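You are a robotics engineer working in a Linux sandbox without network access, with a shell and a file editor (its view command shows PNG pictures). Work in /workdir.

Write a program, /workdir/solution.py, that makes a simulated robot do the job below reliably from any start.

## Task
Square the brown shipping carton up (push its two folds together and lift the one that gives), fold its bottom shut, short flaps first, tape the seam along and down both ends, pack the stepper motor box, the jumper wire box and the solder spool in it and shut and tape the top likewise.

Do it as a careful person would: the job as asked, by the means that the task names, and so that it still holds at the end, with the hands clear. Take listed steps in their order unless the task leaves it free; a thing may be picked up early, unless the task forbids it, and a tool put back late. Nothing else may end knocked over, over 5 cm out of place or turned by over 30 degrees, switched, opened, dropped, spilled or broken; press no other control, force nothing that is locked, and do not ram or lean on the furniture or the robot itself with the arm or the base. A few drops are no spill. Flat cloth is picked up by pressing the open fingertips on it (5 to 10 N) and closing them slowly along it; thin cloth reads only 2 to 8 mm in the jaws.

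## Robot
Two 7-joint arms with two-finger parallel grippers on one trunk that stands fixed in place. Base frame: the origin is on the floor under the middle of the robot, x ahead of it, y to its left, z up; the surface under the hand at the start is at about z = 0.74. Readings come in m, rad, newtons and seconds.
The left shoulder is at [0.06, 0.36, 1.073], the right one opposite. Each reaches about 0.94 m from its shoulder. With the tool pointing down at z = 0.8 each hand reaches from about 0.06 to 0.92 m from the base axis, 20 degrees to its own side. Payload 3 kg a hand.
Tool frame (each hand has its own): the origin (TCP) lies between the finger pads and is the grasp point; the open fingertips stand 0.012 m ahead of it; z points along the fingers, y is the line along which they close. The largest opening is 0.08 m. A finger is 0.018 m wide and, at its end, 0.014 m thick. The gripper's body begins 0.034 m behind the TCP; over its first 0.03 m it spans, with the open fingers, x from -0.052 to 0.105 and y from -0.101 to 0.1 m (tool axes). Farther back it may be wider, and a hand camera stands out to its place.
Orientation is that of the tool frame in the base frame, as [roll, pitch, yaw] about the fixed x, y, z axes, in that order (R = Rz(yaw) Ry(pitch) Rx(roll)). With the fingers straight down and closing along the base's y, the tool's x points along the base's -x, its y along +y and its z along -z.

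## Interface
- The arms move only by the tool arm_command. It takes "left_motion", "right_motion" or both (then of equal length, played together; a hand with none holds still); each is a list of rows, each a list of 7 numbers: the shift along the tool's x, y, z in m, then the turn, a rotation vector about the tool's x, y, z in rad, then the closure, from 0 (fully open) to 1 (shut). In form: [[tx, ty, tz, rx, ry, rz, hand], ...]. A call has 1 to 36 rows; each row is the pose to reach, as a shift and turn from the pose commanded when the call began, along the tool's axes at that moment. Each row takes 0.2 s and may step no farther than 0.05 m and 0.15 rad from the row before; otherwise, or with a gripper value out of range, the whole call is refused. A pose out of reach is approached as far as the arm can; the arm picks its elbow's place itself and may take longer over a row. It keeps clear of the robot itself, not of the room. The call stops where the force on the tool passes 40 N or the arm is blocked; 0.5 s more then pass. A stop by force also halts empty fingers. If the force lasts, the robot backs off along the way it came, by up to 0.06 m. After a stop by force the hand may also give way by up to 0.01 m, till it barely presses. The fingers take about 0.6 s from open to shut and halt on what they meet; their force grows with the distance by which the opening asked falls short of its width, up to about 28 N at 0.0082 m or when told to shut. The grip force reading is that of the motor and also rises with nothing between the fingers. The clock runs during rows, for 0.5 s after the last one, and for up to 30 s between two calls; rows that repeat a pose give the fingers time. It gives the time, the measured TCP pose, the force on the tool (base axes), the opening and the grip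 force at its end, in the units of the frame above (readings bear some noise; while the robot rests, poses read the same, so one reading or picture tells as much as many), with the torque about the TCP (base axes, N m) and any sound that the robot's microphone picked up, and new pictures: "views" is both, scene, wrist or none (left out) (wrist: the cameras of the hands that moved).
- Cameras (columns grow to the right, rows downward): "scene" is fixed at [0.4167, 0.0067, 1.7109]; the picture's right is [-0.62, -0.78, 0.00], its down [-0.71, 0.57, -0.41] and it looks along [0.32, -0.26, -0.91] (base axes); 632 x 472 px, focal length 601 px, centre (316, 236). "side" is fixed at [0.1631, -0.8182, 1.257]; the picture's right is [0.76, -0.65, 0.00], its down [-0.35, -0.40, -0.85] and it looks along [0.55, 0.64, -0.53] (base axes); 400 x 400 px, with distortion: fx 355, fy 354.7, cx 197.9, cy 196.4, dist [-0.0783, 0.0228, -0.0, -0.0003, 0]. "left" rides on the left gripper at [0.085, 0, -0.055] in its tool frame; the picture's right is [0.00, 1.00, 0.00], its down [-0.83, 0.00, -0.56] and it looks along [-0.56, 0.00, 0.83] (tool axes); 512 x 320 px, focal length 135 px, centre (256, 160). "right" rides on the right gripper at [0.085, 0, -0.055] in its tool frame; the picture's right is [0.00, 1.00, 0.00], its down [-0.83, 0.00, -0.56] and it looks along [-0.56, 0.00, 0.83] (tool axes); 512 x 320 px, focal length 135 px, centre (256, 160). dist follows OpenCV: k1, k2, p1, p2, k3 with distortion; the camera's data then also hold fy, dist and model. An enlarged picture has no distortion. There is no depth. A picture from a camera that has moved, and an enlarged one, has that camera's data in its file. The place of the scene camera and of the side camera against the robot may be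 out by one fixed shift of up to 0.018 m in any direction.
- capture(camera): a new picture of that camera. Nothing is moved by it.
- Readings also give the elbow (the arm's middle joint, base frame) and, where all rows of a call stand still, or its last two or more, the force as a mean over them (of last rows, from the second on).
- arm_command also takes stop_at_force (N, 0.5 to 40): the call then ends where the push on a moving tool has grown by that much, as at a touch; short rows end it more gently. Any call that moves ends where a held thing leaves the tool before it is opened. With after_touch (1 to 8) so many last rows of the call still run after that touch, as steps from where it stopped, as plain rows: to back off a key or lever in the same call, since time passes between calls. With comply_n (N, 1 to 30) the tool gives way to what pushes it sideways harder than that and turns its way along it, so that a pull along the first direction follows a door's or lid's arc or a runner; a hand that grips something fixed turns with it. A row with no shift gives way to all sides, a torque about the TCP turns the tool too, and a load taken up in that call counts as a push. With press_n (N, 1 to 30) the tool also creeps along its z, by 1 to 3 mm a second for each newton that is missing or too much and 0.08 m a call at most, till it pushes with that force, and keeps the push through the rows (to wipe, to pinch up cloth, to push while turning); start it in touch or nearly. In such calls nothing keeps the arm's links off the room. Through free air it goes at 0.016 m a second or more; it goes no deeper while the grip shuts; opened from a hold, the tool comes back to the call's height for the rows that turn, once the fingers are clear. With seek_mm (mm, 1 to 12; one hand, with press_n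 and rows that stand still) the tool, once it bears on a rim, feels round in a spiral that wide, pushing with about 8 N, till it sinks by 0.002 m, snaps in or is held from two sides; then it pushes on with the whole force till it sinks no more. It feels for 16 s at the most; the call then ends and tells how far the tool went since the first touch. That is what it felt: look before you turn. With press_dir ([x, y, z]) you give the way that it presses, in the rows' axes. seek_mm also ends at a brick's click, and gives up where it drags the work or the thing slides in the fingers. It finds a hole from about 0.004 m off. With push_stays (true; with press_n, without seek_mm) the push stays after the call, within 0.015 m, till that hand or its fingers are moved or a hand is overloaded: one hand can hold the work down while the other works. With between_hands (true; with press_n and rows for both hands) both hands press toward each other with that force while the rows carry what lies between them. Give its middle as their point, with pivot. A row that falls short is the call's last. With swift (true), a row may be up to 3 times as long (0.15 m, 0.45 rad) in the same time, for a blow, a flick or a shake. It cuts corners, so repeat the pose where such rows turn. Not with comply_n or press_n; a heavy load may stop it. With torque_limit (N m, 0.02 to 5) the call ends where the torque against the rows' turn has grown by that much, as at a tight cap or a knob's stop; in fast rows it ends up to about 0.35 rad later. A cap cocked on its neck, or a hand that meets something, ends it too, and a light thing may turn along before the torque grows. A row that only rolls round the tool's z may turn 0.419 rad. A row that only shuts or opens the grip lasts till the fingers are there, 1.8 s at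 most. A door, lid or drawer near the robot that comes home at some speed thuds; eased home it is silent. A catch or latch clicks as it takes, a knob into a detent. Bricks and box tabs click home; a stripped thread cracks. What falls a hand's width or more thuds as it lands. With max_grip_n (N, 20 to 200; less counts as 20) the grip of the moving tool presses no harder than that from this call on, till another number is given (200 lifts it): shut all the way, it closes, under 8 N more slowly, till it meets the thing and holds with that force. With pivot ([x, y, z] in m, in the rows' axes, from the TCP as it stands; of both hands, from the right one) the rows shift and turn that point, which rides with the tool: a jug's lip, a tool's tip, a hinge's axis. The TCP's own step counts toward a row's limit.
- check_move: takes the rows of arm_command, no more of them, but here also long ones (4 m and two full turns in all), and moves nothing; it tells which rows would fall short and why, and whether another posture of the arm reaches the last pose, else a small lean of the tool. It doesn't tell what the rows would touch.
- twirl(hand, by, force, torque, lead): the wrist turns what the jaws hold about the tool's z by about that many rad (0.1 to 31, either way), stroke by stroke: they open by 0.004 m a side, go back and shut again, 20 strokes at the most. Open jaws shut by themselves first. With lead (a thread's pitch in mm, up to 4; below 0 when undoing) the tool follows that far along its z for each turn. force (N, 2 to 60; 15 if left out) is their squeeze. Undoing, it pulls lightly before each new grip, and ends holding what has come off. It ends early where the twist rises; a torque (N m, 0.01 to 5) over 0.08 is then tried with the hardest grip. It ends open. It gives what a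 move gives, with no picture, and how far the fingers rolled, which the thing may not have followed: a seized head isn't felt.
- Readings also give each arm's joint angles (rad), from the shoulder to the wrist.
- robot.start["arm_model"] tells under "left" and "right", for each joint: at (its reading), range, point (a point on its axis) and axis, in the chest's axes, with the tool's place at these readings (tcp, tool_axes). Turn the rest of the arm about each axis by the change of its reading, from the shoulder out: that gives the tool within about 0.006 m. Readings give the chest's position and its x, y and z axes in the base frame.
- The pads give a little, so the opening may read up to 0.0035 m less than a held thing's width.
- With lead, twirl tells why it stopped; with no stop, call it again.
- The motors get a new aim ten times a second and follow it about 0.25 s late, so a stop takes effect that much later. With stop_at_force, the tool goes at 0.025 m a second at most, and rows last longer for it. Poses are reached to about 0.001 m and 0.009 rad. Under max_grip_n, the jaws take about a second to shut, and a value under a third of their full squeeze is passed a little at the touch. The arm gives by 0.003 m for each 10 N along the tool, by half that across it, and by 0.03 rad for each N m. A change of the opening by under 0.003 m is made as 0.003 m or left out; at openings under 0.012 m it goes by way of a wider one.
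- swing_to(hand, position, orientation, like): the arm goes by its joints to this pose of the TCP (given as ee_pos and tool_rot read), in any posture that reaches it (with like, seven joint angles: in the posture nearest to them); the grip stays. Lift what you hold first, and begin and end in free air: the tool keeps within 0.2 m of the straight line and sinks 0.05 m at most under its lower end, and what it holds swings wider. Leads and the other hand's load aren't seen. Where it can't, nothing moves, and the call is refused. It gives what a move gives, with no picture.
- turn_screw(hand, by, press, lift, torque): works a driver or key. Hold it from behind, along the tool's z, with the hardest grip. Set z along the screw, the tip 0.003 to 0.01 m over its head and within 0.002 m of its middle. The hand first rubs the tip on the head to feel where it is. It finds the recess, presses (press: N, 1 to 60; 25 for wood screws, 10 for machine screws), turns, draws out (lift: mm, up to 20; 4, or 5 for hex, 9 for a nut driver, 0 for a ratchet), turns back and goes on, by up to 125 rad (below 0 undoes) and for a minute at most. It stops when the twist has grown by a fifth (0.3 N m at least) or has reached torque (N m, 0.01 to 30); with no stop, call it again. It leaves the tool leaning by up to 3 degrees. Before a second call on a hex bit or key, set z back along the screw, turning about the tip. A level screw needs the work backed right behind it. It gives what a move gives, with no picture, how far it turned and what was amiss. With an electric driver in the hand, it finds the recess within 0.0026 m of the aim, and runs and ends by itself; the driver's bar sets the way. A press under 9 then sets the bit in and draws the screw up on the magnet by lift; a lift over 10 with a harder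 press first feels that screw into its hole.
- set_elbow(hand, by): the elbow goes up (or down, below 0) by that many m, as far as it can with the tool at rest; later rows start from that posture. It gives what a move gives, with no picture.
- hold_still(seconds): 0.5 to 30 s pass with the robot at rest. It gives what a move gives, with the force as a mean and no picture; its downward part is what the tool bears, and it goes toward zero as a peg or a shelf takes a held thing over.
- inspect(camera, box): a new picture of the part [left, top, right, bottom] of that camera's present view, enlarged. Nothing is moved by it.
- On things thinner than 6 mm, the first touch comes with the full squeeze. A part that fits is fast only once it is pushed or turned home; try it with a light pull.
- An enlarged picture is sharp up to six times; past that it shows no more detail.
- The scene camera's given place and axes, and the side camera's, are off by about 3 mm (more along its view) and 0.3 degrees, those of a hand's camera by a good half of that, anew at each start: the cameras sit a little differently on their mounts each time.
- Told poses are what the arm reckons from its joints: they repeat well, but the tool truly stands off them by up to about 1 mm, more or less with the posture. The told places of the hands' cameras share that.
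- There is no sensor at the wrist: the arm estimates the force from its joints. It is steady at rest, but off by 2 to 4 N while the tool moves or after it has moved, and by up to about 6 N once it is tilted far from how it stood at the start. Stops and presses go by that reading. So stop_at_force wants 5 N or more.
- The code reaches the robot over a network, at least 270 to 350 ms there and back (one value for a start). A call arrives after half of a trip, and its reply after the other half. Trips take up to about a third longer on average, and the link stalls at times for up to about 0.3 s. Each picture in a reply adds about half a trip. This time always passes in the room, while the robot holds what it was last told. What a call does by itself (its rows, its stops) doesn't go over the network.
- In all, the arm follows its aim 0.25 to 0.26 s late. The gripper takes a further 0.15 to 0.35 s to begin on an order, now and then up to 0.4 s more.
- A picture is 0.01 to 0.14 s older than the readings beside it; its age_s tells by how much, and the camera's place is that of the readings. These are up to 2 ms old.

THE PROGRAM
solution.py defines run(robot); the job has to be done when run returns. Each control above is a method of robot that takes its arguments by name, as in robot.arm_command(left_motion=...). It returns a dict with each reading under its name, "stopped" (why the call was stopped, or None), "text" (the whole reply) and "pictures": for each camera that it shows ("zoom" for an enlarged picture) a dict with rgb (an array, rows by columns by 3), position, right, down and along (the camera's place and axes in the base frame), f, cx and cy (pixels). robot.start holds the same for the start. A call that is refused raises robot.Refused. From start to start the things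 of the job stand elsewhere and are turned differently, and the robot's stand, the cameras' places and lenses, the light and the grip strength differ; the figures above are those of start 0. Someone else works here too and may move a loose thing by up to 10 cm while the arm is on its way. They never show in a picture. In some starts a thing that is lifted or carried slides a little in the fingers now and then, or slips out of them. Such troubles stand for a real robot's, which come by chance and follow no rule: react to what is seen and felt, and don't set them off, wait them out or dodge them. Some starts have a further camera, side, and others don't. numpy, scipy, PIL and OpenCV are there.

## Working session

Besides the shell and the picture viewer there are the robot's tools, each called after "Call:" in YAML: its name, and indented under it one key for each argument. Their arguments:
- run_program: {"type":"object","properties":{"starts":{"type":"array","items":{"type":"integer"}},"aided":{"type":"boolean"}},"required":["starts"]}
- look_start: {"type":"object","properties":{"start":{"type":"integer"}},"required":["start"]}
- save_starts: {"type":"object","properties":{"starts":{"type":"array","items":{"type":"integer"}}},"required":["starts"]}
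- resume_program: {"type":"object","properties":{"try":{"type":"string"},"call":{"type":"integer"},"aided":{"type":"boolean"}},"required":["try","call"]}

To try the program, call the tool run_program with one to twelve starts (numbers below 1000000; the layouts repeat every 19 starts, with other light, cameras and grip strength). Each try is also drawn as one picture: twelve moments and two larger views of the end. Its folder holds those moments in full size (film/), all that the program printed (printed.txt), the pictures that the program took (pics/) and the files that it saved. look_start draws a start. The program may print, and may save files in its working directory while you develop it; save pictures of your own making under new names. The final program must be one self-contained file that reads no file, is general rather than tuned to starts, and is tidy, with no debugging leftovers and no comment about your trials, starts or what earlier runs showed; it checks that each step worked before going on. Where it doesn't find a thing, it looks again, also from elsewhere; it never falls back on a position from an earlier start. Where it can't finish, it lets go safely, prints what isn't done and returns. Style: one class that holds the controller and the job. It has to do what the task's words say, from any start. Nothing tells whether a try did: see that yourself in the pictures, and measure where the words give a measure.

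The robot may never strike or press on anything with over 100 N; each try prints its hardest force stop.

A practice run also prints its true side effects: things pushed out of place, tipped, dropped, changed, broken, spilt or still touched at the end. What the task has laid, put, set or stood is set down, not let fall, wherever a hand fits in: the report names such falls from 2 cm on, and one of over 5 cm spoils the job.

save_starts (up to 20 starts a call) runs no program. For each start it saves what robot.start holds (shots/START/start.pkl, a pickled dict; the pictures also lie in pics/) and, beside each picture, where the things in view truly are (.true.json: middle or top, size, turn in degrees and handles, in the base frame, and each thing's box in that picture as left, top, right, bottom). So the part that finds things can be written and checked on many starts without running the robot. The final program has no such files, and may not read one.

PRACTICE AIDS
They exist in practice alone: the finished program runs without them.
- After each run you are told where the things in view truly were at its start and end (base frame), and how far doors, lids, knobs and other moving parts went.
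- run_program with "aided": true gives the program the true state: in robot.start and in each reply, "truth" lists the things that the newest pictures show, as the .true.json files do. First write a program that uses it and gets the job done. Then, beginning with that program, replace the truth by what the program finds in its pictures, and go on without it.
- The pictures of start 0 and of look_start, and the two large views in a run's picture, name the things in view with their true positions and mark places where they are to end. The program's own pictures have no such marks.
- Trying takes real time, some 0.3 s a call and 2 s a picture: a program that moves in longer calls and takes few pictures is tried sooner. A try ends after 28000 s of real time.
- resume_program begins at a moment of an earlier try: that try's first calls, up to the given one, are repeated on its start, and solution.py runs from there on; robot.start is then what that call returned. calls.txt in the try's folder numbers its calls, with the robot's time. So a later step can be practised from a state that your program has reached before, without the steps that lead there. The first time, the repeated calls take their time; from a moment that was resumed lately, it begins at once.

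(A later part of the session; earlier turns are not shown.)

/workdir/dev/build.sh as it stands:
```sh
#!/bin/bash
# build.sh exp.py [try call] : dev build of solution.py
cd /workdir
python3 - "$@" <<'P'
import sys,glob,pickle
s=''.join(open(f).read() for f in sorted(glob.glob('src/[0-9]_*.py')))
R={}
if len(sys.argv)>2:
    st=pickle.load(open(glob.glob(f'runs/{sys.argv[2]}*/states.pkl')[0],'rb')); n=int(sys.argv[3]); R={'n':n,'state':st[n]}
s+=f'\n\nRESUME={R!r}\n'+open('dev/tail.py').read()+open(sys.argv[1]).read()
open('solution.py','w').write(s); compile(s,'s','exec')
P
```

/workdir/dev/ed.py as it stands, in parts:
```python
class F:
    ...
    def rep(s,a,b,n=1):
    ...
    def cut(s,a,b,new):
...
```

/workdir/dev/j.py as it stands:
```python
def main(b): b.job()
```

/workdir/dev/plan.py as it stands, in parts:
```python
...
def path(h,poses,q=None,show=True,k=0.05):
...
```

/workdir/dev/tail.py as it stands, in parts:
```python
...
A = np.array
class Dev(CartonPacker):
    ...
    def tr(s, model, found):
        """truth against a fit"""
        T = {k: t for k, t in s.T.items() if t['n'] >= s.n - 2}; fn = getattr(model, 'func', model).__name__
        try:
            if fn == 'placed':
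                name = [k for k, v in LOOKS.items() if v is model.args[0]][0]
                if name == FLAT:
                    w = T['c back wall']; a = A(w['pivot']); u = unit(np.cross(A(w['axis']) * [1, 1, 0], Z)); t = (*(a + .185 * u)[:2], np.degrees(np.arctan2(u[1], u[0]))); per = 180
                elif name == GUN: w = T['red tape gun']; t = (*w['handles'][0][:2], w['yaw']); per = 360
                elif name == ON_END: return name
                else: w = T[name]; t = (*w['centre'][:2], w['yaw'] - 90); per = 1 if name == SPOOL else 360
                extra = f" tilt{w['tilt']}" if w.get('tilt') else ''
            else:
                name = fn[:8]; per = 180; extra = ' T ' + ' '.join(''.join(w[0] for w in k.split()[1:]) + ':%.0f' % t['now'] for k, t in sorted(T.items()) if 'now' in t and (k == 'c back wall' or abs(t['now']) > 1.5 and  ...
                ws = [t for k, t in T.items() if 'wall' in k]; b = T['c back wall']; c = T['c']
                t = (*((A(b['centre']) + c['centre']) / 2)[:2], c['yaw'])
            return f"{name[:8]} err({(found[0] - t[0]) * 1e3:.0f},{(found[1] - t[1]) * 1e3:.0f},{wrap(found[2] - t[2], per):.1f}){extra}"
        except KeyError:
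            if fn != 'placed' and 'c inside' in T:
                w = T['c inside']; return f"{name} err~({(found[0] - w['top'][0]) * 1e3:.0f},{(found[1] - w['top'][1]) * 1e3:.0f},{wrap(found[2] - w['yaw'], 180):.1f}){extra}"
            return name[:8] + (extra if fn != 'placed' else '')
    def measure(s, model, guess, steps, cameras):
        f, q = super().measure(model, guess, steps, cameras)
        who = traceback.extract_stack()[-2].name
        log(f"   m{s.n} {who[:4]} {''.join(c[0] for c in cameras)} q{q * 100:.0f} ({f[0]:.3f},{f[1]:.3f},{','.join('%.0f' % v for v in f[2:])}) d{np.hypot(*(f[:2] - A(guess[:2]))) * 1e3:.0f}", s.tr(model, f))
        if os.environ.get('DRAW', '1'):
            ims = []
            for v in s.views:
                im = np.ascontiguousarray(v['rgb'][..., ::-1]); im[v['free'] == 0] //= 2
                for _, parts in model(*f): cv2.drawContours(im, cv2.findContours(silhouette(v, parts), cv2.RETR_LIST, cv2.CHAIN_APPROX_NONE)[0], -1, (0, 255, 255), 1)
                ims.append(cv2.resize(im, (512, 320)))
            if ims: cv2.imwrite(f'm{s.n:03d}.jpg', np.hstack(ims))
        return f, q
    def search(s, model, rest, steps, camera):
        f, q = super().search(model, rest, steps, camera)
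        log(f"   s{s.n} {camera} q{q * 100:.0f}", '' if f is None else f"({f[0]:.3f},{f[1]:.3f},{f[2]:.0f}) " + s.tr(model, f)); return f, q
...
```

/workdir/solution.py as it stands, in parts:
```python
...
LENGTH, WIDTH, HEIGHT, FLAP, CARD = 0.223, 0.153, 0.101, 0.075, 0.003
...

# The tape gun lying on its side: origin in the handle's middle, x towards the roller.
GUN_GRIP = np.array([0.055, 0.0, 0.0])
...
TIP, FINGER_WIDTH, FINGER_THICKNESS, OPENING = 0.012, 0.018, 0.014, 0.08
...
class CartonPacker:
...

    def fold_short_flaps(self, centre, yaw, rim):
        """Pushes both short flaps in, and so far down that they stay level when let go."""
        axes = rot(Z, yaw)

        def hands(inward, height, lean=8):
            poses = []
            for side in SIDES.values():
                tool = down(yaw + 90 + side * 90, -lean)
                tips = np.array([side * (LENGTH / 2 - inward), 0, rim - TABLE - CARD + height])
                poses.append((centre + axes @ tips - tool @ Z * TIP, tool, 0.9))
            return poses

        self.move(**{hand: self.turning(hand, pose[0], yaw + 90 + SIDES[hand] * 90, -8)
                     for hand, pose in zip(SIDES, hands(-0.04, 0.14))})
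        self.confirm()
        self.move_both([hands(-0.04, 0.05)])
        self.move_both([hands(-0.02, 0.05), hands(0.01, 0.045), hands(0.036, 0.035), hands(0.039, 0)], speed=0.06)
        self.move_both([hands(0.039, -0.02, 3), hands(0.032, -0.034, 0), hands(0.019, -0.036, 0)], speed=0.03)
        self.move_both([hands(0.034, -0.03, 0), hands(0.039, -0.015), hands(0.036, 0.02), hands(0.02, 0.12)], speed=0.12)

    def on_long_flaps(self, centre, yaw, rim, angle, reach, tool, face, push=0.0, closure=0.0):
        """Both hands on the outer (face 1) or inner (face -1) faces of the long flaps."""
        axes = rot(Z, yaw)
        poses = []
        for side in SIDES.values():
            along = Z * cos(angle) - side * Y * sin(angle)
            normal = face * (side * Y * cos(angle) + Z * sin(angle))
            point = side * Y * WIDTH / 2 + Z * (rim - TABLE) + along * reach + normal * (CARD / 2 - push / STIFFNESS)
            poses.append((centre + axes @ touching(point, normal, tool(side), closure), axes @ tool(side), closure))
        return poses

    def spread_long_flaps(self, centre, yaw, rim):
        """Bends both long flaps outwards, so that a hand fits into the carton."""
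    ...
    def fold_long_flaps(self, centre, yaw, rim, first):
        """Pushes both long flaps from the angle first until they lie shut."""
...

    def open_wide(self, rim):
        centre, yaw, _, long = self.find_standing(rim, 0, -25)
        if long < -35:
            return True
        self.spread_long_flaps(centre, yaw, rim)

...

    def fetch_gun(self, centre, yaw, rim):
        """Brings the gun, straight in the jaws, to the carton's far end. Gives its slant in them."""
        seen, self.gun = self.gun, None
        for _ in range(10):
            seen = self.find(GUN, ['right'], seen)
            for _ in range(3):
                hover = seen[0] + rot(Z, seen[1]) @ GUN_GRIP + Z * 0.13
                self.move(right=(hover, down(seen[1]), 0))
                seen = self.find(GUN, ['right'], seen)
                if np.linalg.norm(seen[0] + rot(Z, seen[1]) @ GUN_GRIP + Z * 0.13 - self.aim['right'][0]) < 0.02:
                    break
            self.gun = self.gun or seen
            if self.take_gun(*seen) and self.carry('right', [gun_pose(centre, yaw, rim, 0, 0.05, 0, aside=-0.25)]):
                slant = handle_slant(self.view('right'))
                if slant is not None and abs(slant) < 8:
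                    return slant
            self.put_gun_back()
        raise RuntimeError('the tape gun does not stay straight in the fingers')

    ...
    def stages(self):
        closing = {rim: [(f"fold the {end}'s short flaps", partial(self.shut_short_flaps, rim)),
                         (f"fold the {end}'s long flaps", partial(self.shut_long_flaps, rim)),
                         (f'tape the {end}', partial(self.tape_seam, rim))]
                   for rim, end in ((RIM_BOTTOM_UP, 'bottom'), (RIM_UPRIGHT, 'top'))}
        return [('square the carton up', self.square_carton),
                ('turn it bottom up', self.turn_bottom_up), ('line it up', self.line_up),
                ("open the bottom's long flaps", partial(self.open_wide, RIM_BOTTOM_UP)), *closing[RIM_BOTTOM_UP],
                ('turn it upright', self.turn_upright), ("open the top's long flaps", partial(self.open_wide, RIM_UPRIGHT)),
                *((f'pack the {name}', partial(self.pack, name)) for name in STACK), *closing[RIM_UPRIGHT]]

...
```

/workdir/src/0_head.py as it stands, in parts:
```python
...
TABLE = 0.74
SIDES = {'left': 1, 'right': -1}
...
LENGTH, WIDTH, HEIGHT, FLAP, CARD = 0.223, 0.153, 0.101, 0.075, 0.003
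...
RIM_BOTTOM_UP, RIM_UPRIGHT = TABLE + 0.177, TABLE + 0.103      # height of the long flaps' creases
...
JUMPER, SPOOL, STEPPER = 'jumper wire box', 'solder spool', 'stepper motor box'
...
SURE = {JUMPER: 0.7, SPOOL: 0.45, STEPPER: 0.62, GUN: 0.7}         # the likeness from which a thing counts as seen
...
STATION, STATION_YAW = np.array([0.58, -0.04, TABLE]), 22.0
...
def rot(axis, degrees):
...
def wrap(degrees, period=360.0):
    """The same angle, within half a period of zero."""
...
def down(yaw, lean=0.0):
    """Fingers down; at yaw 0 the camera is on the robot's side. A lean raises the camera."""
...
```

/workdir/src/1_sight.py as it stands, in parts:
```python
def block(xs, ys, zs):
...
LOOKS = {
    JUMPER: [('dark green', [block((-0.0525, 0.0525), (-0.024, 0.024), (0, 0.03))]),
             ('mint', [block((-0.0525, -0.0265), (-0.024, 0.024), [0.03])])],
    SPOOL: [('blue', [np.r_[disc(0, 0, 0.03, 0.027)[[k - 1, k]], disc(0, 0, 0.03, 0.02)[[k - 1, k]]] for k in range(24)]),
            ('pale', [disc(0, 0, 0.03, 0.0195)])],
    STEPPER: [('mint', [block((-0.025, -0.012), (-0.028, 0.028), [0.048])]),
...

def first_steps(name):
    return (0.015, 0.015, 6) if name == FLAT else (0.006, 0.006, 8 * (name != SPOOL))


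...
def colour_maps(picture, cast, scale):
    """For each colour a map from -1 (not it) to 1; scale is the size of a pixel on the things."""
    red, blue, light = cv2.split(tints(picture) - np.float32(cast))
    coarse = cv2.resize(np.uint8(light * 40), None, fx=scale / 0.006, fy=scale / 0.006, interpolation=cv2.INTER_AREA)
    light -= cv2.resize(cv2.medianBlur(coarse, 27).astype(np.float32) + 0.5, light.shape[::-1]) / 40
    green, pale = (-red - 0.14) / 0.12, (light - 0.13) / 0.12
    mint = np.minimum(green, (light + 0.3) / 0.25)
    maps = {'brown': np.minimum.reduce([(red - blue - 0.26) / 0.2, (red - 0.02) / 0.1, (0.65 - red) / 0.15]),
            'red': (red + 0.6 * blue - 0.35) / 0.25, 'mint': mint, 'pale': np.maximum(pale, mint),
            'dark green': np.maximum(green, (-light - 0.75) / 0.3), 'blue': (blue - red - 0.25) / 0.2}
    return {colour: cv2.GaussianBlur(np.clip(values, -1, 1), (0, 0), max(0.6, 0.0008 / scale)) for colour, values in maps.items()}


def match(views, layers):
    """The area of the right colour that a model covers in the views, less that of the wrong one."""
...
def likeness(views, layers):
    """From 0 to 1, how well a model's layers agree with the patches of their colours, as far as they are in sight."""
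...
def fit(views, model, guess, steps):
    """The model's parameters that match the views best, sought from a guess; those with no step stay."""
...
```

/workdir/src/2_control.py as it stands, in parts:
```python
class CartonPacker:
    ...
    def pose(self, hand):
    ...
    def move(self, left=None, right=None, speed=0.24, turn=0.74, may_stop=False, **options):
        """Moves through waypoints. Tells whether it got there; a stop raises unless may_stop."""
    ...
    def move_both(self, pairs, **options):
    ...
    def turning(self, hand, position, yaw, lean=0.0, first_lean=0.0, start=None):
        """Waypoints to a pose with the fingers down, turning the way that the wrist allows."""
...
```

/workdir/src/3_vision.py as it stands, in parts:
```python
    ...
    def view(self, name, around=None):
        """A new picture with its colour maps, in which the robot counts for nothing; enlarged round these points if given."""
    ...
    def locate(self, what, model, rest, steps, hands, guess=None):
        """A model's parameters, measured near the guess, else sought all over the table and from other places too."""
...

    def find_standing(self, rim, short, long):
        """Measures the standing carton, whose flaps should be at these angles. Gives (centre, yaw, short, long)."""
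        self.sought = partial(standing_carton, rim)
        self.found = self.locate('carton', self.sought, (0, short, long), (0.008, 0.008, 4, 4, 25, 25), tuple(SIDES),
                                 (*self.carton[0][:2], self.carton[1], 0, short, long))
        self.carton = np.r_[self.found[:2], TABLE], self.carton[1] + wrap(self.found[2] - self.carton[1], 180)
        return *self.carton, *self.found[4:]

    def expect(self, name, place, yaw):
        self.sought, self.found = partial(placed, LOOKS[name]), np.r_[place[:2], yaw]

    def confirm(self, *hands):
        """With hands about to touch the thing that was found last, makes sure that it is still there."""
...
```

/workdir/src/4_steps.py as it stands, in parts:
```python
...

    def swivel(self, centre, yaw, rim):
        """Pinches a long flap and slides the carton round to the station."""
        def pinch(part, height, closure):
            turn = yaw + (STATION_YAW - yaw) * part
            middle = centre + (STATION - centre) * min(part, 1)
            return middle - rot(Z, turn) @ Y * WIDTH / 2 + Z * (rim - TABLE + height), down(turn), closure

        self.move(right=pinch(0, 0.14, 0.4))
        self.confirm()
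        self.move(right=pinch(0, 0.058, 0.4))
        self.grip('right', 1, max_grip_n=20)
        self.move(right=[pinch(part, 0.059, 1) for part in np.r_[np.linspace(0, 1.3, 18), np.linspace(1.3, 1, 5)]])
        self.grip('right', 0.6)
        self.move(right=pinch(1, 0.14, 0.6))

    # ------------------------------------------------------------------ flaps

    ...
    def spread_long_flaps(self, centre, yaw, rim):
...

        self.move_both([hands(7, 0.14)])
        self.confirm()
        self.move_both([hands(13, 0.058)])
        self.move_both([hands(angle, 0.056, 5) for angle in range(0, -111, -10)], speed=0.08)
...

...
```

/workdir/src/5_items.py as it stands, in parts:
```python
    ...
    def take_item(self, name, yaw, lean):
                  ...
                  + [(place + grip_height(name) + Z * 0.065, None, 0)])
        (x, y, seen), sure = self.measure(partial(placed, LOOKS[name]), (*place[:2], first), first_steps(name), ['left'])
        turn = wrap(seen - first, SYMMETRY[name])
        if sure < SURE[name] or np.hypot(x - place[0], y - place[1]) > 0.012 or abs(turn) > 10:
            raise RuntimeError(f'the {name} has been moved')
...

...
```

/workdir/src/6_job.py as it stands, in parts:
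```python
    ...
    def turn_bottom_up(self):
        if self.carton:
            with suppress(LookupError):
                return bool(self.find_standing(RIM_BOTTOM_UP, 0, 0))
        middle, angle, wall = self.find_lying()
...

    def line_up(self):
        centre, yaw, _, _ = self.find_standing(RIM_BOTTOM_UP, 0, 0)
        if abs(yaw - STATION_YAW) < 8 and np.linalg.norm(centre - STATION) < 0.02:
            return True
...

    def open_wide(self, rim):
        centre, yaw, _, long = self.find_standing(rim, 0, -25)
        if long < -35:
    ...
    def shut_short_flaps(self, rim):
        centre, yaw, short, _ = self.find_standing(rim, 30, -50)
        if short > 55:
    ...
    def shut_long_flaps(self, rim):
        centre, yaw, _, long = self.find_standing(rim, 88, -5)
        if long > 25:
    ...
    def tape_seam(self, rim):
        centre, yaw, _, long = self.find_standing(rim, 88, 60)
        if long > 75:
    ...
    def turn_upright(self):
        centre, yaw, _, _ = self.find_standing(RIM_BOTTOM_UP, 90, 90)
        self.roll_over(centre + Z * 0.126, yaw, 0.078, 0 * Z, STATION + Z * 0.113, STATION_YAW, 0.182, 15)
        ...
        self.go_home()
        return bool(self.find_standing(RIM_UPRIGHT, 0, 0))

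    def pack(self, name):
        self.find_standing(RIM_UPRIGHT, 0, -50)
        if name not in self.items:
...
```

View /workdir/tmp/a.png

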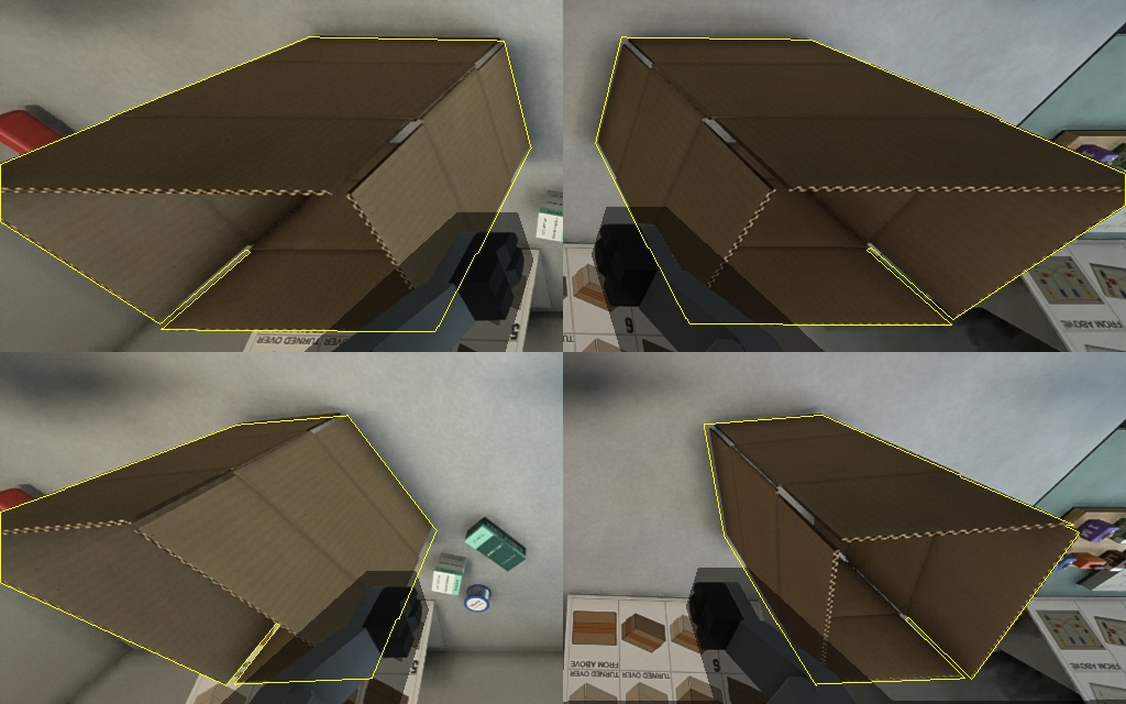

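```bash
cd /workdir; cat dev/ed.py
python3 - <<'P'
import sys; sys.path.insert(0,'dev')
from ed import F
f=F('1')
f.rep("""'red': (red + 0.6 * blue - 0.35) / 0.25, 'mint': mint,""","""'red': (red + 0.6 * blue - 0.35) / 0.25, 'green': green, 'mint': mint,""")
f.rep("""

def first_steps""","""
# From close by the things lie in the hand's shadow, where only their hues tell.
HUES = {name: [(colour, LOOKS[name][0][1])] for name, colour in ((JUMPER, 'dark green'), (SPOOL, 'blue'), (STEPPER, 'green'))}


def first_steps""")
f=F('5')
f.rep("self.measure(partial(placed, LOOKS[name]), (*place[:2], first)","self.measure(partial(placed, HUES[name]), (*place[:2], first)")
f.rep("if sure < SURE[name] or","if sure < 0.45 or")
f=F('3')
f.rep("self.sought, self.found = partial(placed, LOOKS[name]), np.r_","self.sought, self.found = partial(placed, HUES.get(name, LOOKS[name])), np.r_")
f.cut("    def measure(","    def search(",'''    def measure(self, model, guesses, steps, cameras):
        """Fits a model that is near one of the guesses to enlarged pictures. Gives its parameters and their likeness."""
        guesses = np.atleast_2d(guesses)
        points = np.vstack([part for guess in guesses for _, parts in model(*guess) for part in parts])
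        around = np.vstack([points + corner for corner in block((-0.04, 0.04), (-0.04, 0.04), [0])])
        views = self.views = [view for view in (self.view(name, around) for name in cameras) if view]
        found = max((fit(views, model, guess, steps) for guess in guesses), key=lambda found: match(views, model(*found)))
        return found, likeness(views, model(*found))

''')
f.cut("    def find_standing(","    def expect(",'''    def find_standing(self, rim, *flaps):
        """Measures the standing carton, whose flaps should be at one of these (short, long) angles.

        Gives its centre, its yaw, its skew and the two angles.
        """
        self.sought = partial(standing_carton, rim)
        guesses = [(*self.carton[0][:2], self.carton[1], skew, *angles) for angles in flaps for skew in (0, 12)[:1 + (angles[0] < 45)]]
        self.found = self.locate('carton', self.sought, guesses[0][3:], (0.008, 0.008, 4, 4, 15, 15), tuple(SIDES), guesses)
        self.carton = np.r_[self.found[:2], TABLE], self.carton[1] + wrap(self.found[2] - self.carton[1], 180)
        return *self.carton, *self.found[3:]

''')
f=F('4')
f.cut("    def swivel(","    # ------------------------------------------------------------------ flaps",'''    def swivel(self, centre, yaw, rim):
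        """Lifts the carton by its short flaps, which holds it square, and turns it round to the station."""
        def hands(part, height, closure):
            turn, middle = yaw + (STATION_YAW - yaw) * part, centre + (STATION - centre) * part
            return [(middle + rot(Z, turn) @ (side * (X * LENGTH / 2 - Y * 0.015)) + Z * (rim - TABLE + height),
                     down(turn - side * 90), closure) for side in SIDES.values()]

        self.move(**{hand: self.turning(hand, pose[0], yaw - SIDES[hand] * 90) for hand, pose in zip(SIDES, hands(0, 0.14, 0))})
        self.confirm()
        self.move_both([hands(0, 0.1, 0.4), hands(0, 0.056, 0.4)], speed=0.12)
        self.move_both([hands(0, 0.056, 1)] * 2, max_grip_n=20)
        self.move_both([hands(part, 0.066, 1) for part in np.linspace(0, 1, 12)], speed=0.1)
        self.move_both([hands(1, 0.056, 1)], speed=0.03)
        self.move_both([hands(1, 0.056, 0.6)] * 4 + [hands(1, 0.14, 0.6)])

''')
f.rep("hands(7, 0.14)","hands(9, 0.14)"); f.rep("hands(13, 0.058)","hands(17, 0.058)")
f=F('6')
f.rep("self.find_standing(RIM_BOTTOM_UP, 0, 0))","self.find_standing(RIM_BOTTOM_UP, (0, 0)))")
f.rep("""centre, yaw, _, _ = self.find_standing(RIM_BOTTOM_UP, 0, 0)
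        if abs(yaw - STATION_YAW) < 8 and""","""centre, yaw, skew, _, _ = self.find_standing(RIM_BOTTOM_UP, (0, 0))
        if abs(yaw - STATION_YAW) < 6 and abs(skew) < 6 and""")
f.rep("centre, yaw, _, long = self.find_standing(rim, 0, -25)","centre, yaw, _, _, long = self.find_standing(rim, (0, 0), (0, -55))")
f.rep("centre, yaw, short, _ = self.find_standing(rim, 30, -50)","centre, yaw, _, short, _ = self.find_standing(rim, (0, -55), (85, -55))")
f.rep("centre, yaw, _, long = self.find_standing(rim, 88, -5)","centre, yaw, _, _, long = self.find_standing(rim, (88, -55), (88, 40))")
f.rep("centre, yaw, _, long = self.find_standing(rim, 88, 60)","centre, yaw, _, _, long = self.find_standing(rim, (88, 40), (88, 88))")
f.rep("centre, yaw, _, _ = self.find_standing(RIM_BOTTOM_UP, 90, 90)","centre, yaw, *_ = self.find_standing(RIM_BOTTOM_UP, (90, 90))")
f.rep("self.find_standing(RIM_UPRIGHT, 0, 0)","self.find_standing(RIM_UPRIGHT, (0, 0))")
f.rep("self.find_standing(RIM_UPRIGHT, 0, -50)","self.find_standing(RIM_UPRIGHT, (0, -55))")
s=open('dev/tail.py').read()
s=s.replace("name = [k for k, v in LOOKS.items() if v is model.args[0]][0]","name = [k for k, v in [*LOOKS.items(), *HUES.items()] if v is model.args[0]][0]")
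s=s.replace("A(guess[:2])","np.atleast_2d(guess)[0][:2]")
open('dev/tail.py','w').write(s)
P
dev/build.sh dev/j.py; grep -n "find_standing" src/*.py | cut -c1-140
```

```text
class F:
    def __init__(s,n):
        import glob; s.p=glob.glob(f'/workdir/src/{n}*.py')[0]; s.t=open(s.p).read()
    def rep(s,a,b,n=1):
        assert s.t.count(a)==n,(s.p,a,s.t.count(a)); s.t=s.t.replace(a,b); s.w(); return s
    def cut(s,a,b,new):
        i=s.t.index(a); j=s.t.index(b,i) if b else len(s.t); s.t=s.t[:i]+new+s.t[j:]; s.w(); return s
    def w(s): open(s.p,'w').write(s.t)
src/3_vision.py:129:    def find_standing(self, rim, *flaps):
src/6_job.py:41:                return bool(self.find_standing(RIM_BOTTOM_UP, (0, 0)))
src/6_job.py:49:        centre, yaw, skew, _, _ = self.find_standing(RIM_BOTTOM_UP, (0, 0))
src/6_job.py:56:        centre, yaw, _, _, long = self.find_standing(rim, (0, 0), (0, -55))
src/6_job.py:62:        centre, yaw, _, short, _ = self.find_standing(rim, (0, -55), (85, -55))
src/6_job.py:68:        centre, yaw, _, _, long = self.find_standing(rim, (88, -55), (88, 40))
src/6_job.py:93:        centre, yaw, _, _, long = self.find_standing(rim, (88, 40), (88, 88))
src/6_job.py:101:        centre, yaw, *_ = self.find_standing(RIM_BOTTOM_UP, (90, 90))
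src/6_job.py:107:        return bool(self.find_standing(RIM_UPRIGHT, (0, 0)))
src/6_job.py:110:        self.find_standing(RIM_UPRIGHT, (0, -55))
```

```bash
cd /workdir; dev/build.sh dev/j.py 047_start7 93
```

```text
(no output)
```

Call:
resume_program:
  try: "047_start7"
  call: 93
  aided: true

```text
start 7: the program ran to its end; ended at 336 s after 104 calls; force stops 6, the hardest at 62 N; side effects: spares carton back is still touched; spares carton back bottom is still touched; spares carton front bottom is still touched; picture: runs/048_start7/film.png
truly, at the start (base frame, m): stepper motor box middle [0.702, 0.068, 0.764], turned -51.0 degrees; brown shipping carton inside top [0.697, -0.068, 0.818], turned -153.0 degrees; jumper wire box middle [0.709, 0.192, 0.755], turned 134.0 degrees; solder spool middle [0.86, 0.143, 0.755], turned 130.0 degrees; brown shipping carton back wall middle [0.583, -0.176, 0.751], turned to 178.0 degrees (shut 90.0, open 0.0); brown shipping carton back top flap middle [0.623, -0.255, 0.751], turned to 0.0 degrees (shut 90.0, open 0.0); brown shipping carton back bottom flap middle [0.543, -0.096, 0.751], turned to 0.0 degrees (shut 90.0, open 0.0); brown shipping carton right bottom flap middle [0.514, -0.116, 0.744], turned to -0.0 degrees (shut 90.0, open 0.0); brown shipping carton front top flap middle [0.757, -0.187, 0.742], turned to 0.0 degrees (shut 90.0, open 0.0); brown shipping carton left wall middle [0.748, -0.092, 0.748], turned to 2.0 degrees (shut 90.0, open 0.0); brown shipping carton front bottom flap middle [0.677, -0.029, 0.742], turned to 0.0 degrees (shut 90.0, open 0.0); brown shipping carton left top flap middle [0.787, -0.168, 0.748], turned to 0.0 degrees (shut 90.0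, open 0.0); brown shipping carton left bottom flap middle [0.71, -0.016, 0.748], turned to 0.0 degrees (shut 90.0, open 0.0); purple resistor block middle [0.662, 0.518, 0.765], turned -90.0 degrees; blue resistor block middle [0.732, 0.518, 0.765], turned -90.0 degrees; red tape gun middle [0.739, -0.514, 0.769], turned 13.0 degrees
truly, at the end (base frame, m): brown shipping carton middle [0.467, 0.052, 0.915], turned -147.0 degrees; stepper motor box middle [0.775, 0.098, 0.764], turned -15.0 degrees; brown shipping carton inside top [0.507, -0.011, 0.963], turned -147.0 degrees; jumper wire box middle [0.709, 0.192, 0.755], turned 134.0 degrees; solder spool middle [0.86, 0.143, 0.755], turned 130.0 degrees; brown shipping carton front bottom flap middle [0.451, 0.077, 0.991], turned to -43.9 degrees (shut 90.0, open 0.0); brown shipping carton back bottom flap middle [0.556, -0.1, 1.002], turned to -43.2 degrees (shut 90.0, open 0.0); brown shipping carton back wall middle [0.544, -0.081, 0.922], turned to 92.7 degrees (shut 90.0, open 0.0); brown shipping carton right bottom flap middle [0.443, -0.054, 0.968], turned to 85.7 degrees (shut 90.0, open 0.0); brown shipping carton left bottom flap middle [0.566, 0.029, 0.969], turned to 83.7 degrees (shut 90.0, open 0.0); brown shipping carton back top flap middle [0.546, -0.084, 0.834], turned to 1.1 degrees (shut 90.0, open 0.0); brown shipping carton front top flap middle [0.47, 0.047, 0.826], turned to 1.2 degrees (shut 90.0, open 0.0); brown shipping carton right wall middle [0.412, -0.075, 0.919], turned to 87.3 degrees (shut 90.0, open 0.0); brown shipping carton left wall middle [0.6, 0.046, 0.918], turned to 87.3 degrees (shut 90.0, open 0.0); brown shipping carton left top flap middle [0.602, 0.042, 0.833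], turned to -0.0 degrees (shut 90.0, open 0.0); leaflet middle [0.969, -0.171, 0.873], turned -93.0 degrees
truly, parts that move: brown shipping carton back wall turns from 90 (shut) to 0 (open) degrees: 178 at the start, 48.8 to 178 on the way, 92.7 at the end; brown shipping carton back top flap turns from 90 (shut) to 0 (open) degrees: 0 at the start, 0 to 1.3 on the way, 1.1 at the end; brown shipping carton back bottom flap turns from 90 (shut) to 0 (open) degrees: 0 at the start, -110.3 to 0 on the way, -43.2 at the end; brown shipping carton right bottom flap turns from 90 (shut) to 0 (open) degrees: -0 at the start, -0.2 to 162 on the way, 85.7 at the end; brown shipping carton front top flap turns from 90 (shut) to 0 (open) degrees: 0 at the start, -0.2 to 1.5 on the way, 1.2 at the end; brown shipping carton left wall turns from 90 (shut) to 0 (open) degrees: 2 at the start, 2 to 131.2 on the way, 87.3 at the end; brown shipping carton front bottom flap turns from 90 (shut) to 0 (open) degrees: 0 at the start, -110.7 to 0.2 on the way, -43.9 at the end; brown shipping carton left top flap turns from 90 (shut) to 0 (open) degrees: 0 at the start, 0 to 0 on the way, -0 at the end
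```

```bash
cd /workdir; python3 dev/brief.py 048 -a | cut -c1-200 | head -60
```

```text
##### 048_start7
[2]@93 t149
   m95 loca lr q96 (0.582,-0.040,89,-1,1,0) d1 standing err(3,-1,-1.0) T bw:90
   m98 conf lr q75 (0.578,-0.040,89,-1,1,0) d4 standing err(-1,-0,-1.0) T bw:90
   m108 loca lr q96 (0.583,-0.038,24,2,-3,-1) d3 standing err(5,-1,1.2) T bw:91 [3]@108 t177
   m110 loca lr q96 (0.578,-0.039,23,7,3,-0) d5 standing err(-0,-2,-0.2) T bw:91
   m113 conf lr q85 (0.581,-0.034,23,7,3,-0) d6 standing err(3,3,-0.2) T bw:91
   m121 loca lr q95 (0.582,-0.039,24,3,-2,-55) d5 standing err(4,-2,1.1) T bbf:-56 bw:92 fbf:-56 [4]@121 t199
   m123 loca lr q95 (0.582,-0.040,24,3,-2,-56) d0 standing err(4,-2,1.4) T bbf:-56 bw:92 fbf:-56
   m126 conf lr q91 (0.579,-0.037,24,3,-2,-56) d4 standing err(1,1,1.4) T bbf:-56 bw:92 fbf:-56
   m135 loca lr q96 (0.586,-0.037,24,1,88,-55) d4 standing err(4,-2,0.3) T bbf:-56 bw:90 fbf:-56 lbf:85 rbf:86 [5]@135 t226
   m137 loca lr q96 (0.585,-0.036,25,1,100,-56) d1 standing err(4,-2,0.6) T bbf:-56 bw:90 fbf:-56 lbf:85 rbf:86
   m140 conf lr q89 (0.583,-0.034,25,1,100,-56) d4 standing err(1,1,0.6) T bbf:-56 bw:90 fbf:-56 lbf:85 rbf:86
!! Starting over, since a move was cut short (stopped in row 11 (left hand): the force on the tool passed its limit at 60 N (the readings are from after the stop); the co
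  #142 t239 fold_long_fl |l e[0,0,0] F[-2,0,0] |r e[0,0,0] F[2,-2,0] stopped in row 11 (left hand): the force on the tool passed its limit at 60 N (the readings are from af
   m148 loca lr q98 (0.480,-0.032,17,3,140,-45) d106 standing err(-2,-3,0.2) T bbf:-46 bw:93 fbf:-46 lbf:84 rbf:86
   m151 conf lr q90 (0.482,-0.028,17,3,140,-45) d5 standing err(1,1,0.2) T bbf:-46 bw:93 fbf:-46 lbf:84 rbf:86
!! Starting over, since a move was cut short (stopped in row 11 (right hand): the force on the tool passed its limit at 56 N (the readings are from after the stop); the c
  #153 t260 fold_long_fl |l e[0,0,0] F[-2,2,0] |r e[0,0,0] F[1,-4,0] stopped in row 11 (right hand): the force on the tool passed its limit at 56 N (the readings are from a
   m159 loca lr q95 (0.461,-0.017,17,5,179,-46) d24 standing err(1,-2,0.3) T bbf:-45 bw:93 fbf:-45 lbf:84 rbf:86
   m162 conf lr q90 (0.459,-0.014,17,5,179,-46) d3 standing err(-0,0,0.3) T bbf:-45 bw:93 fbf:-45 lbf:84 rbf:86
!! Starting over, since a move was cut short (stopped in row 11 (right hand): the force on the tool passed its limit at 47 N (the readings are from after the stop); the c
  #164 t278 fold_long_fl |l e[0,0,0] F[-2,-1,1] |r e[0,0,0] F[2,0,0] stopped in row 11 (right hand): the force on the tool passed its limit at 47 N (the readings are from a
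   m170 loca lr q95 (0.519,-0.066,-13,3,178,-44) d76 standing err(4,-2,-0.1) T bbf:-44 bw:93 fbf:-46 lbf:84 rbf:86
   m173 conf lr q91 (0.516,-0.062,-13,3,178,-44) d5 standing err(1,2,-0.1) T bbf:-44 bw:93 fbf:-46 lbf:84 rbf:86
!! Starting over, since a move was cut short (stopped in row 11 (right hand): the force on the tool passed its limit at 57 N (the readings are from after the stop); the c
  #175 t297 fold_long_fl |l e[0,0,0] F[-2,2,1] |r e[0,0,0] F[0,-5,0] stopped in row 11 (right hand): the force on the tool passed its limit at 57 N (the readings are from a
   m181 loca lr q95 (0.496,-0.098,16,5,173,-46) d39 standing err(2,-2,1.7) T bbf:-45 bw:93 fbf:-46 lbf:84 rbf:86
   m184 conf lr q90 (0.494,-0.095,16,5,173,-46) d3 standing err(1,1,1.7) T bbf:-45 bw:93 fbf:-46 lbf:84 rbf:86
!! Starting over, since a move was cut short (stopped in row 11 (left hand): the force on the tool passed its limit at 62 N (the readings are from after the stop); the co
  #186 t316 fold_long_fl |l e[0,0,0] F[-1,1,0] |r e[0,0,0] F[2,-4,0] stopped in row 11 (left hand): the force on the tool passed its limit at 62 N (the readings are from af
   m192 loca lr q95 (0.500,-0.011,33,5,86,-44) d87 standing err(4,-3,2.2) T bbf:-45 bw:93 fbf:-45 lbf:84 rbf:86
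   m195 conf lr q89 (0.497,-0.008,33,5,86,-44) d4 standing err(1,1,2.2) T bbf:-45 bw:93 fbf:-45 lbf:84 rbf:86
!! Starting over, since a move was cut short (stopped in row 11 (left hand): the force on the tool passed its limit at 47 N (the readings are from after the stop); the co
RuntimeError: it failed again and again
  #197 t335 fold_long_fl |l e[0,0,0] F[-3,0,-2] |r e[0,0,0] F[1,0,2] stopped in row 11 (left hand): the force on the tool passed its limit at 47 N (the readings are from af
```

View /workdir/runs/048_start7/film.png

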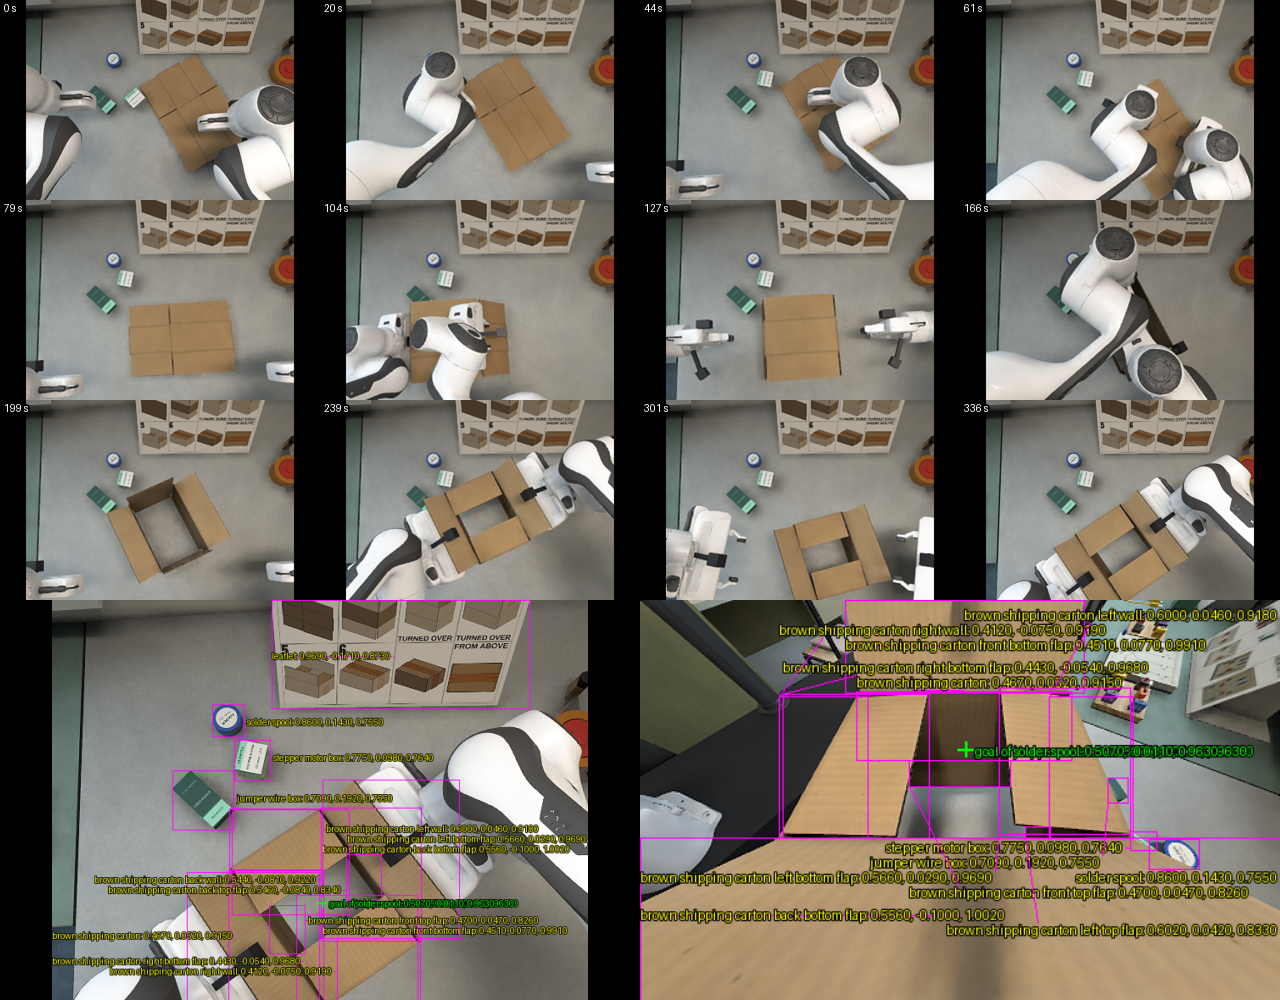

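```bash
cd /workdir; for r in 042 043 044 045; do echo "## $r"; grep -E "PEEK|fold_sh|stopped|!!" runs/${r}_start2/log.txt | tail -12 | cut -c1-210; done; grep -n "def fold_short_flaps" -A16 runs/043_start2/solution.py | tail -13
```

```text
## 042
   PEEK 187 I bbf:90 btf:-54 bw:90 fbf:90 ftf:-54 ltf:0 lw:90 rbf:90 rtf:0 rw:90 stepper :[0.848, -0.01, 0.764] y120.0 jumper w:[0.8, 0.21, 0.755] y-20.0 solder s:[0.813, 0.095, 0.755] y72.0 c inside:[0.58, -0.
   PEEK 188  bbf:90 btf:-54 bw:90 fbf:90 ftf:-54 ltf:0 lw:90 rbf:90 rtf:0 rw:90 c inside:[0.58, -0.039, 0.748] y-158.0
#196 t381 set_down |l e[0,0,0] F[-1,0,-1] gap47.4 stopped in row 7 (left hand): the force on the tool changed by as much as was asked; the commanded pose now lies on the 
   PEEK 199  bbf:90 btf:-54 bw:90 fbf:90 ftf:-54 lbf:90 ltf:0 lw:90 rbf:90 rtf:0 rw:90 c inside:[0.581, -0.039, 0.748] y-158.0
   PEEK 203 I bbf:90 btf:-54 bw:90 fbf:90 ftf:-54 ltf:0 lw:90 rbf:90 rtf:0 rw:90 stepper :[0.848, -0.01, 0.764] y120.0 jumper w:[0.577, -0.032, 0.759] y-158.0 solder s:[0.813, 0.095, 0.755] y72.0 c inside:[0.58
#211 t414 set_down |l e[0,0,0] F[-1,1,-1] gap52.2 stopped in row 7 (left hand): the force on the tool changed by as much as was asked; the commanded pose now lies on the 
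   PEEK 214  bbf:90 btf:-54 bw:90 fbf:90 ftf:-54 lbf:90 ltf:0 lw:90 rbf:90 rtf:0 rw:90 c inside:[0.58, -0.038, 0.748] y-158.0
   PEEK 218 I bbf:90 btf:-54 bw:90 fbf:90 ftf:-54 ltf:0 lw:90 rbf:90 rtf:0 rw:90 stepper :[0.848, -0.01, 0.764] y120.0 jumper w:[0.577, -0.031, 0.759] y-158.0 solder s:[0.568, -0.007, 0.789] y-173.0 c inside:[0
RuntimeError: a move was cut short (stopped in row 3 (left hand): the arm was blocked (forearm on something outside); the commanded pose is now the measured one)
#220 t431 slide_nearer |l e[0,0,0] F[0,0,-1] the left forearm leant on something, up to 42 N hardest press of base, trunk or arm so far: 41 N stopped in row 3 (left hand): the arm was blocked (forearm on someth
## 043
   PEEK 220 I bbf:90 btf:-54 bw:90 fbf:90 ftf:-54 ltf:0 lw:90 rbf:90 rtf:0 rw:90 stepper :[0.848, -0.01, 0.764] y120.0 c inside:[0.58, -0.038, 0.748] y-158.0 jumper w:[0.577, -0.031, 0.759] y-158.0 solder s:[0.
   PEEK 221  bbf:90 btf:-54 bw:90 fbf:90 ftf:-54 ltf:0 lw:90 rbf:90 rtf:0 rw:90 c inside:[0.58, -0.038, 0.748] y-158.0
## 044
   PEEK 219  bbf:90 btf:-54 bw:90 fbf:90 ftf:-54 ltf:0 lw:90 rbf:90 rtf:0 rw:90 c inside:[0.58, -0.038, 0.748] y-158.0
#220 t429 fold_short_f |l e[0,0,0] F[-1,1,0] |r e[-1,0,1] F[2,0,-1]
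#221 t431 fold_short_f |l e[-1,0,0] F[-1,0,0] |r e[-1,1,2] F[2,0,1]
#222 t434 fold_short_f |l e[-2,-2,3] F[-5,-2,6] |r e[1,2,5] F[5,0,6]
#223 t438 fold_short_f |l e[-2,-3,4] F[-6,-3,5] |r e[2,2,4] F[6,1,1]
#224 t441 fold_short_f |l e[0,0,0] F[0,0,-2] |r e[0,1,2] F[3,0,0]
   PEEK 229  bbf:90 btf:-54 bw:90 fbf:90 ftf:-54 ltf:85 lw:90 rbf:90 rtf:85 rw:90 c inside:[0.58, -0.038, 0.748] y-158.0
   PEEK 230  bbf:90 btf:-54 bw:90 fbf:90 ftf:-54 ltf:85 lw:90 rbf:90 rtf:85 rw:90 c inside:[0.58, -0.038, 0.748] y-158.0
   PEEK 239 I bbf:90 btf:37 bw:90 fbf:90 ftf:37 ltf:86 lw:90 rbf:90 rtf:86 rw:90 stepper :[0.848, -0.01, 0.764] y120.0 c inside:[0.581, -0.037, 0.748] y-158.0 jumper w:[0.578, -0.03, 0.759] y-158.0 solder s:[0.
## 045
   PEEK 240  bbf:90 btf:37 bw:90 fbf:90 ftf:37 ltf:86 lw:90 rbf:90 rtf:86 rw:90 c inside:[0.581, -0.037, 0.748] y-158.0
   PEEK 244  btf:90 bw:90 fbf:90 ftf:90 lbf:90 ltf:90 lw:90 rbf:90 rtf:90 rw:90
RuntimeError: a move was cut short (stopped in row 7 (right hand): the held thing left the tool; the commanded pose is now the measured one)
#258 t511 take_gun |r e[0,0,0] F[2,0,1] gap0.0 stopped in row 7 (right hand): the held thing left the tool; the commanded pose is now the measured one
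362-        def hands(inward, height, lean=8):
363-            poses = []
364-            for side in SIDES.values():
365-                tool = down(yaw + 90 + side * 90, -lean)
366-                tips = np.array([side * (LENGTH / 2 - inward), 0, rim - TABLE - CARD + height])
367-                poses.append((centre + axes @ tips - tool @ Z * TIP, tool, 0.9))
368-            return poses
369-
370-        self.move(**{hand: self.turning(hand, pose[0], yaw + 90 + SIDES[hand] * 90, -8)
371-                     for hand, pose in zip(SIDES, hands(-0.04, 0.14))})
372-        self.move_both([hands(-0.04, 0.05)])
373-        self.move_both([hands(-0.02, 0.05), hands(0.01, 0.045), hands(0.036, 0.035), hands(0.039, 0)], speed=0.06)
374-        self.move_both([hands(0.039, -0.02, 3), hands(0.032, -0.034, 0), hands(0.019, -0.036, 0)], speed=0.03)
```

```bash
cd /workdir
python3 - <<'P'
import sys; sys.path.insert(0,'dev')
from ed import F
f=F('4')
f.cut("    def fold_short_flaps(","    def on_long_flaps",'''    def fold_short_flaps(self, centre, yaw, rim):
        """Pushes both short flaps in, and so far down that they stay level. The hands stand askew to fit between the long flaps."""
        def hands(inward, height):
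            poses = []
            for side in SIDES.values():
                tool = down(yaw - 38 - side * 90, -8)
                tips = np.array([side * (LENGTH / 2 - inward), -side * 0.012, rim - TABLE - CARD + height])
                poses.append((centre + rot(Z, yaw) @ tips - tool @ Z * TIP, tool, 1))
            return poses

        self.move(**{hand: self.turning(hand, pose[0], yaw - 38 - SIDES[hand] * 90, -8)
                     for hand, pose in zip(SIDES, hands(-0.04, 0.14))})
        self.confirm()
        self.move_both([hands(-0.04, 0.11), hands(-0.04, 0.05)])
        self.move_both([hands(-0.02, 0.05), hands(0.01, 0.045), hands(0.036, 0.035), hands(0.039, 0)], speed=0.06)
        self.move_both([hands(0.039, -0.022), hands(0.034, -0.031), hands(0.028, -0.035)], speed=0.03)
        self.move_both([hands(0.039, -0.02), hands(0.036, 0.02), hands(0.02, 0.12)], speed=0.15)

''')
f=F('6')
f.cut("    def open_wide(","    def fetch_gun",'''    def open_wide(self):
        centre, yaw, _, _, long = self.find_standing(RIM_UPRIGHT, (0, 0), (0, SPREAD))
        if long < -35:
            return True
        self.spread_long_flaps(centre, yaw, RIM_UPRIGHT)

    def shut_short_flaps(self, rim, long):
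        centre, yaw, _, short, _ = self.find_standing(rim, (0, long), (88, long))
        if short > 55:
            return True
        self.fold_short_flaps(centre, yaw, rim)

    def shut_long_flaps(self, rim, long):
        centre, yaw, _, _, long = self.find_standing(rim, (88, long), (88, 42))
        if long > 25:
            return True
        self.fold_long_flaps(centre, yaw, rim, int(long) - 6)

''')
f.rep("self.find_standing(RIM_UPRIGHT, (0, -55))","self.find_standing(RIM_UPRIGHT, (0, SPREAD))")
f.rep("partial(self.shut_short_flaps, rim)","partial(self.shut_short_flaps, rim, long)")
f.rep("partial(self.shut_long_flaps, rim)","partial(self.shut_long_flaps, rim, long)")
f.rep("for rim, end in ((RIM_BOTTOM_UP, 'bottom'), (RIM_UPRIGHT, 'top'))","for rim, long, end in ((RIM_BOTTOM_UP, 0, 'bottom'), (RIM_UPRIGHT, SPREAD, 'top'))")
f.rep("""
                ("open the bottom's long flaps", partial(self.open_wide, RIM_BOTTOM_UP)), *closing""",""" *closing""")
f.rep("partial(self.open_wide, RIM_UPRIGHT)","self.open_wide")
f=F('0')
f.rep("# The tape gun lying","SPREAD = -55.0                                                  # their angle when they have been bent outwards\n\n# The tape gun lying")
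f.rep("creases\n\nSPREAD","creases\nSPREAD")
P
grep -n "LEAN =" runs/040_start2/solution.py; dev/build.sh dev/j.py
```

```text
406:    LEAN = 10
```

```bash
cd /workdir; sed -i 's/side \* 90, -8)$/side * 90, -10)/; s/SIDES\[hand\] \* 90, -8)$/SIDES[hand] * 90, -10)/' src/4_steps.py; grep -n "yaw - 38" src/4_steps.py; dev/build.sh dev/j.py
```

```text
122:                tool = down(yaw - 38 - side * 90, -10)
127:        self.move(**{hand: self.turning(hand, pose[0], yaw - 38 - SIDES[hand] * 90, -10)
```

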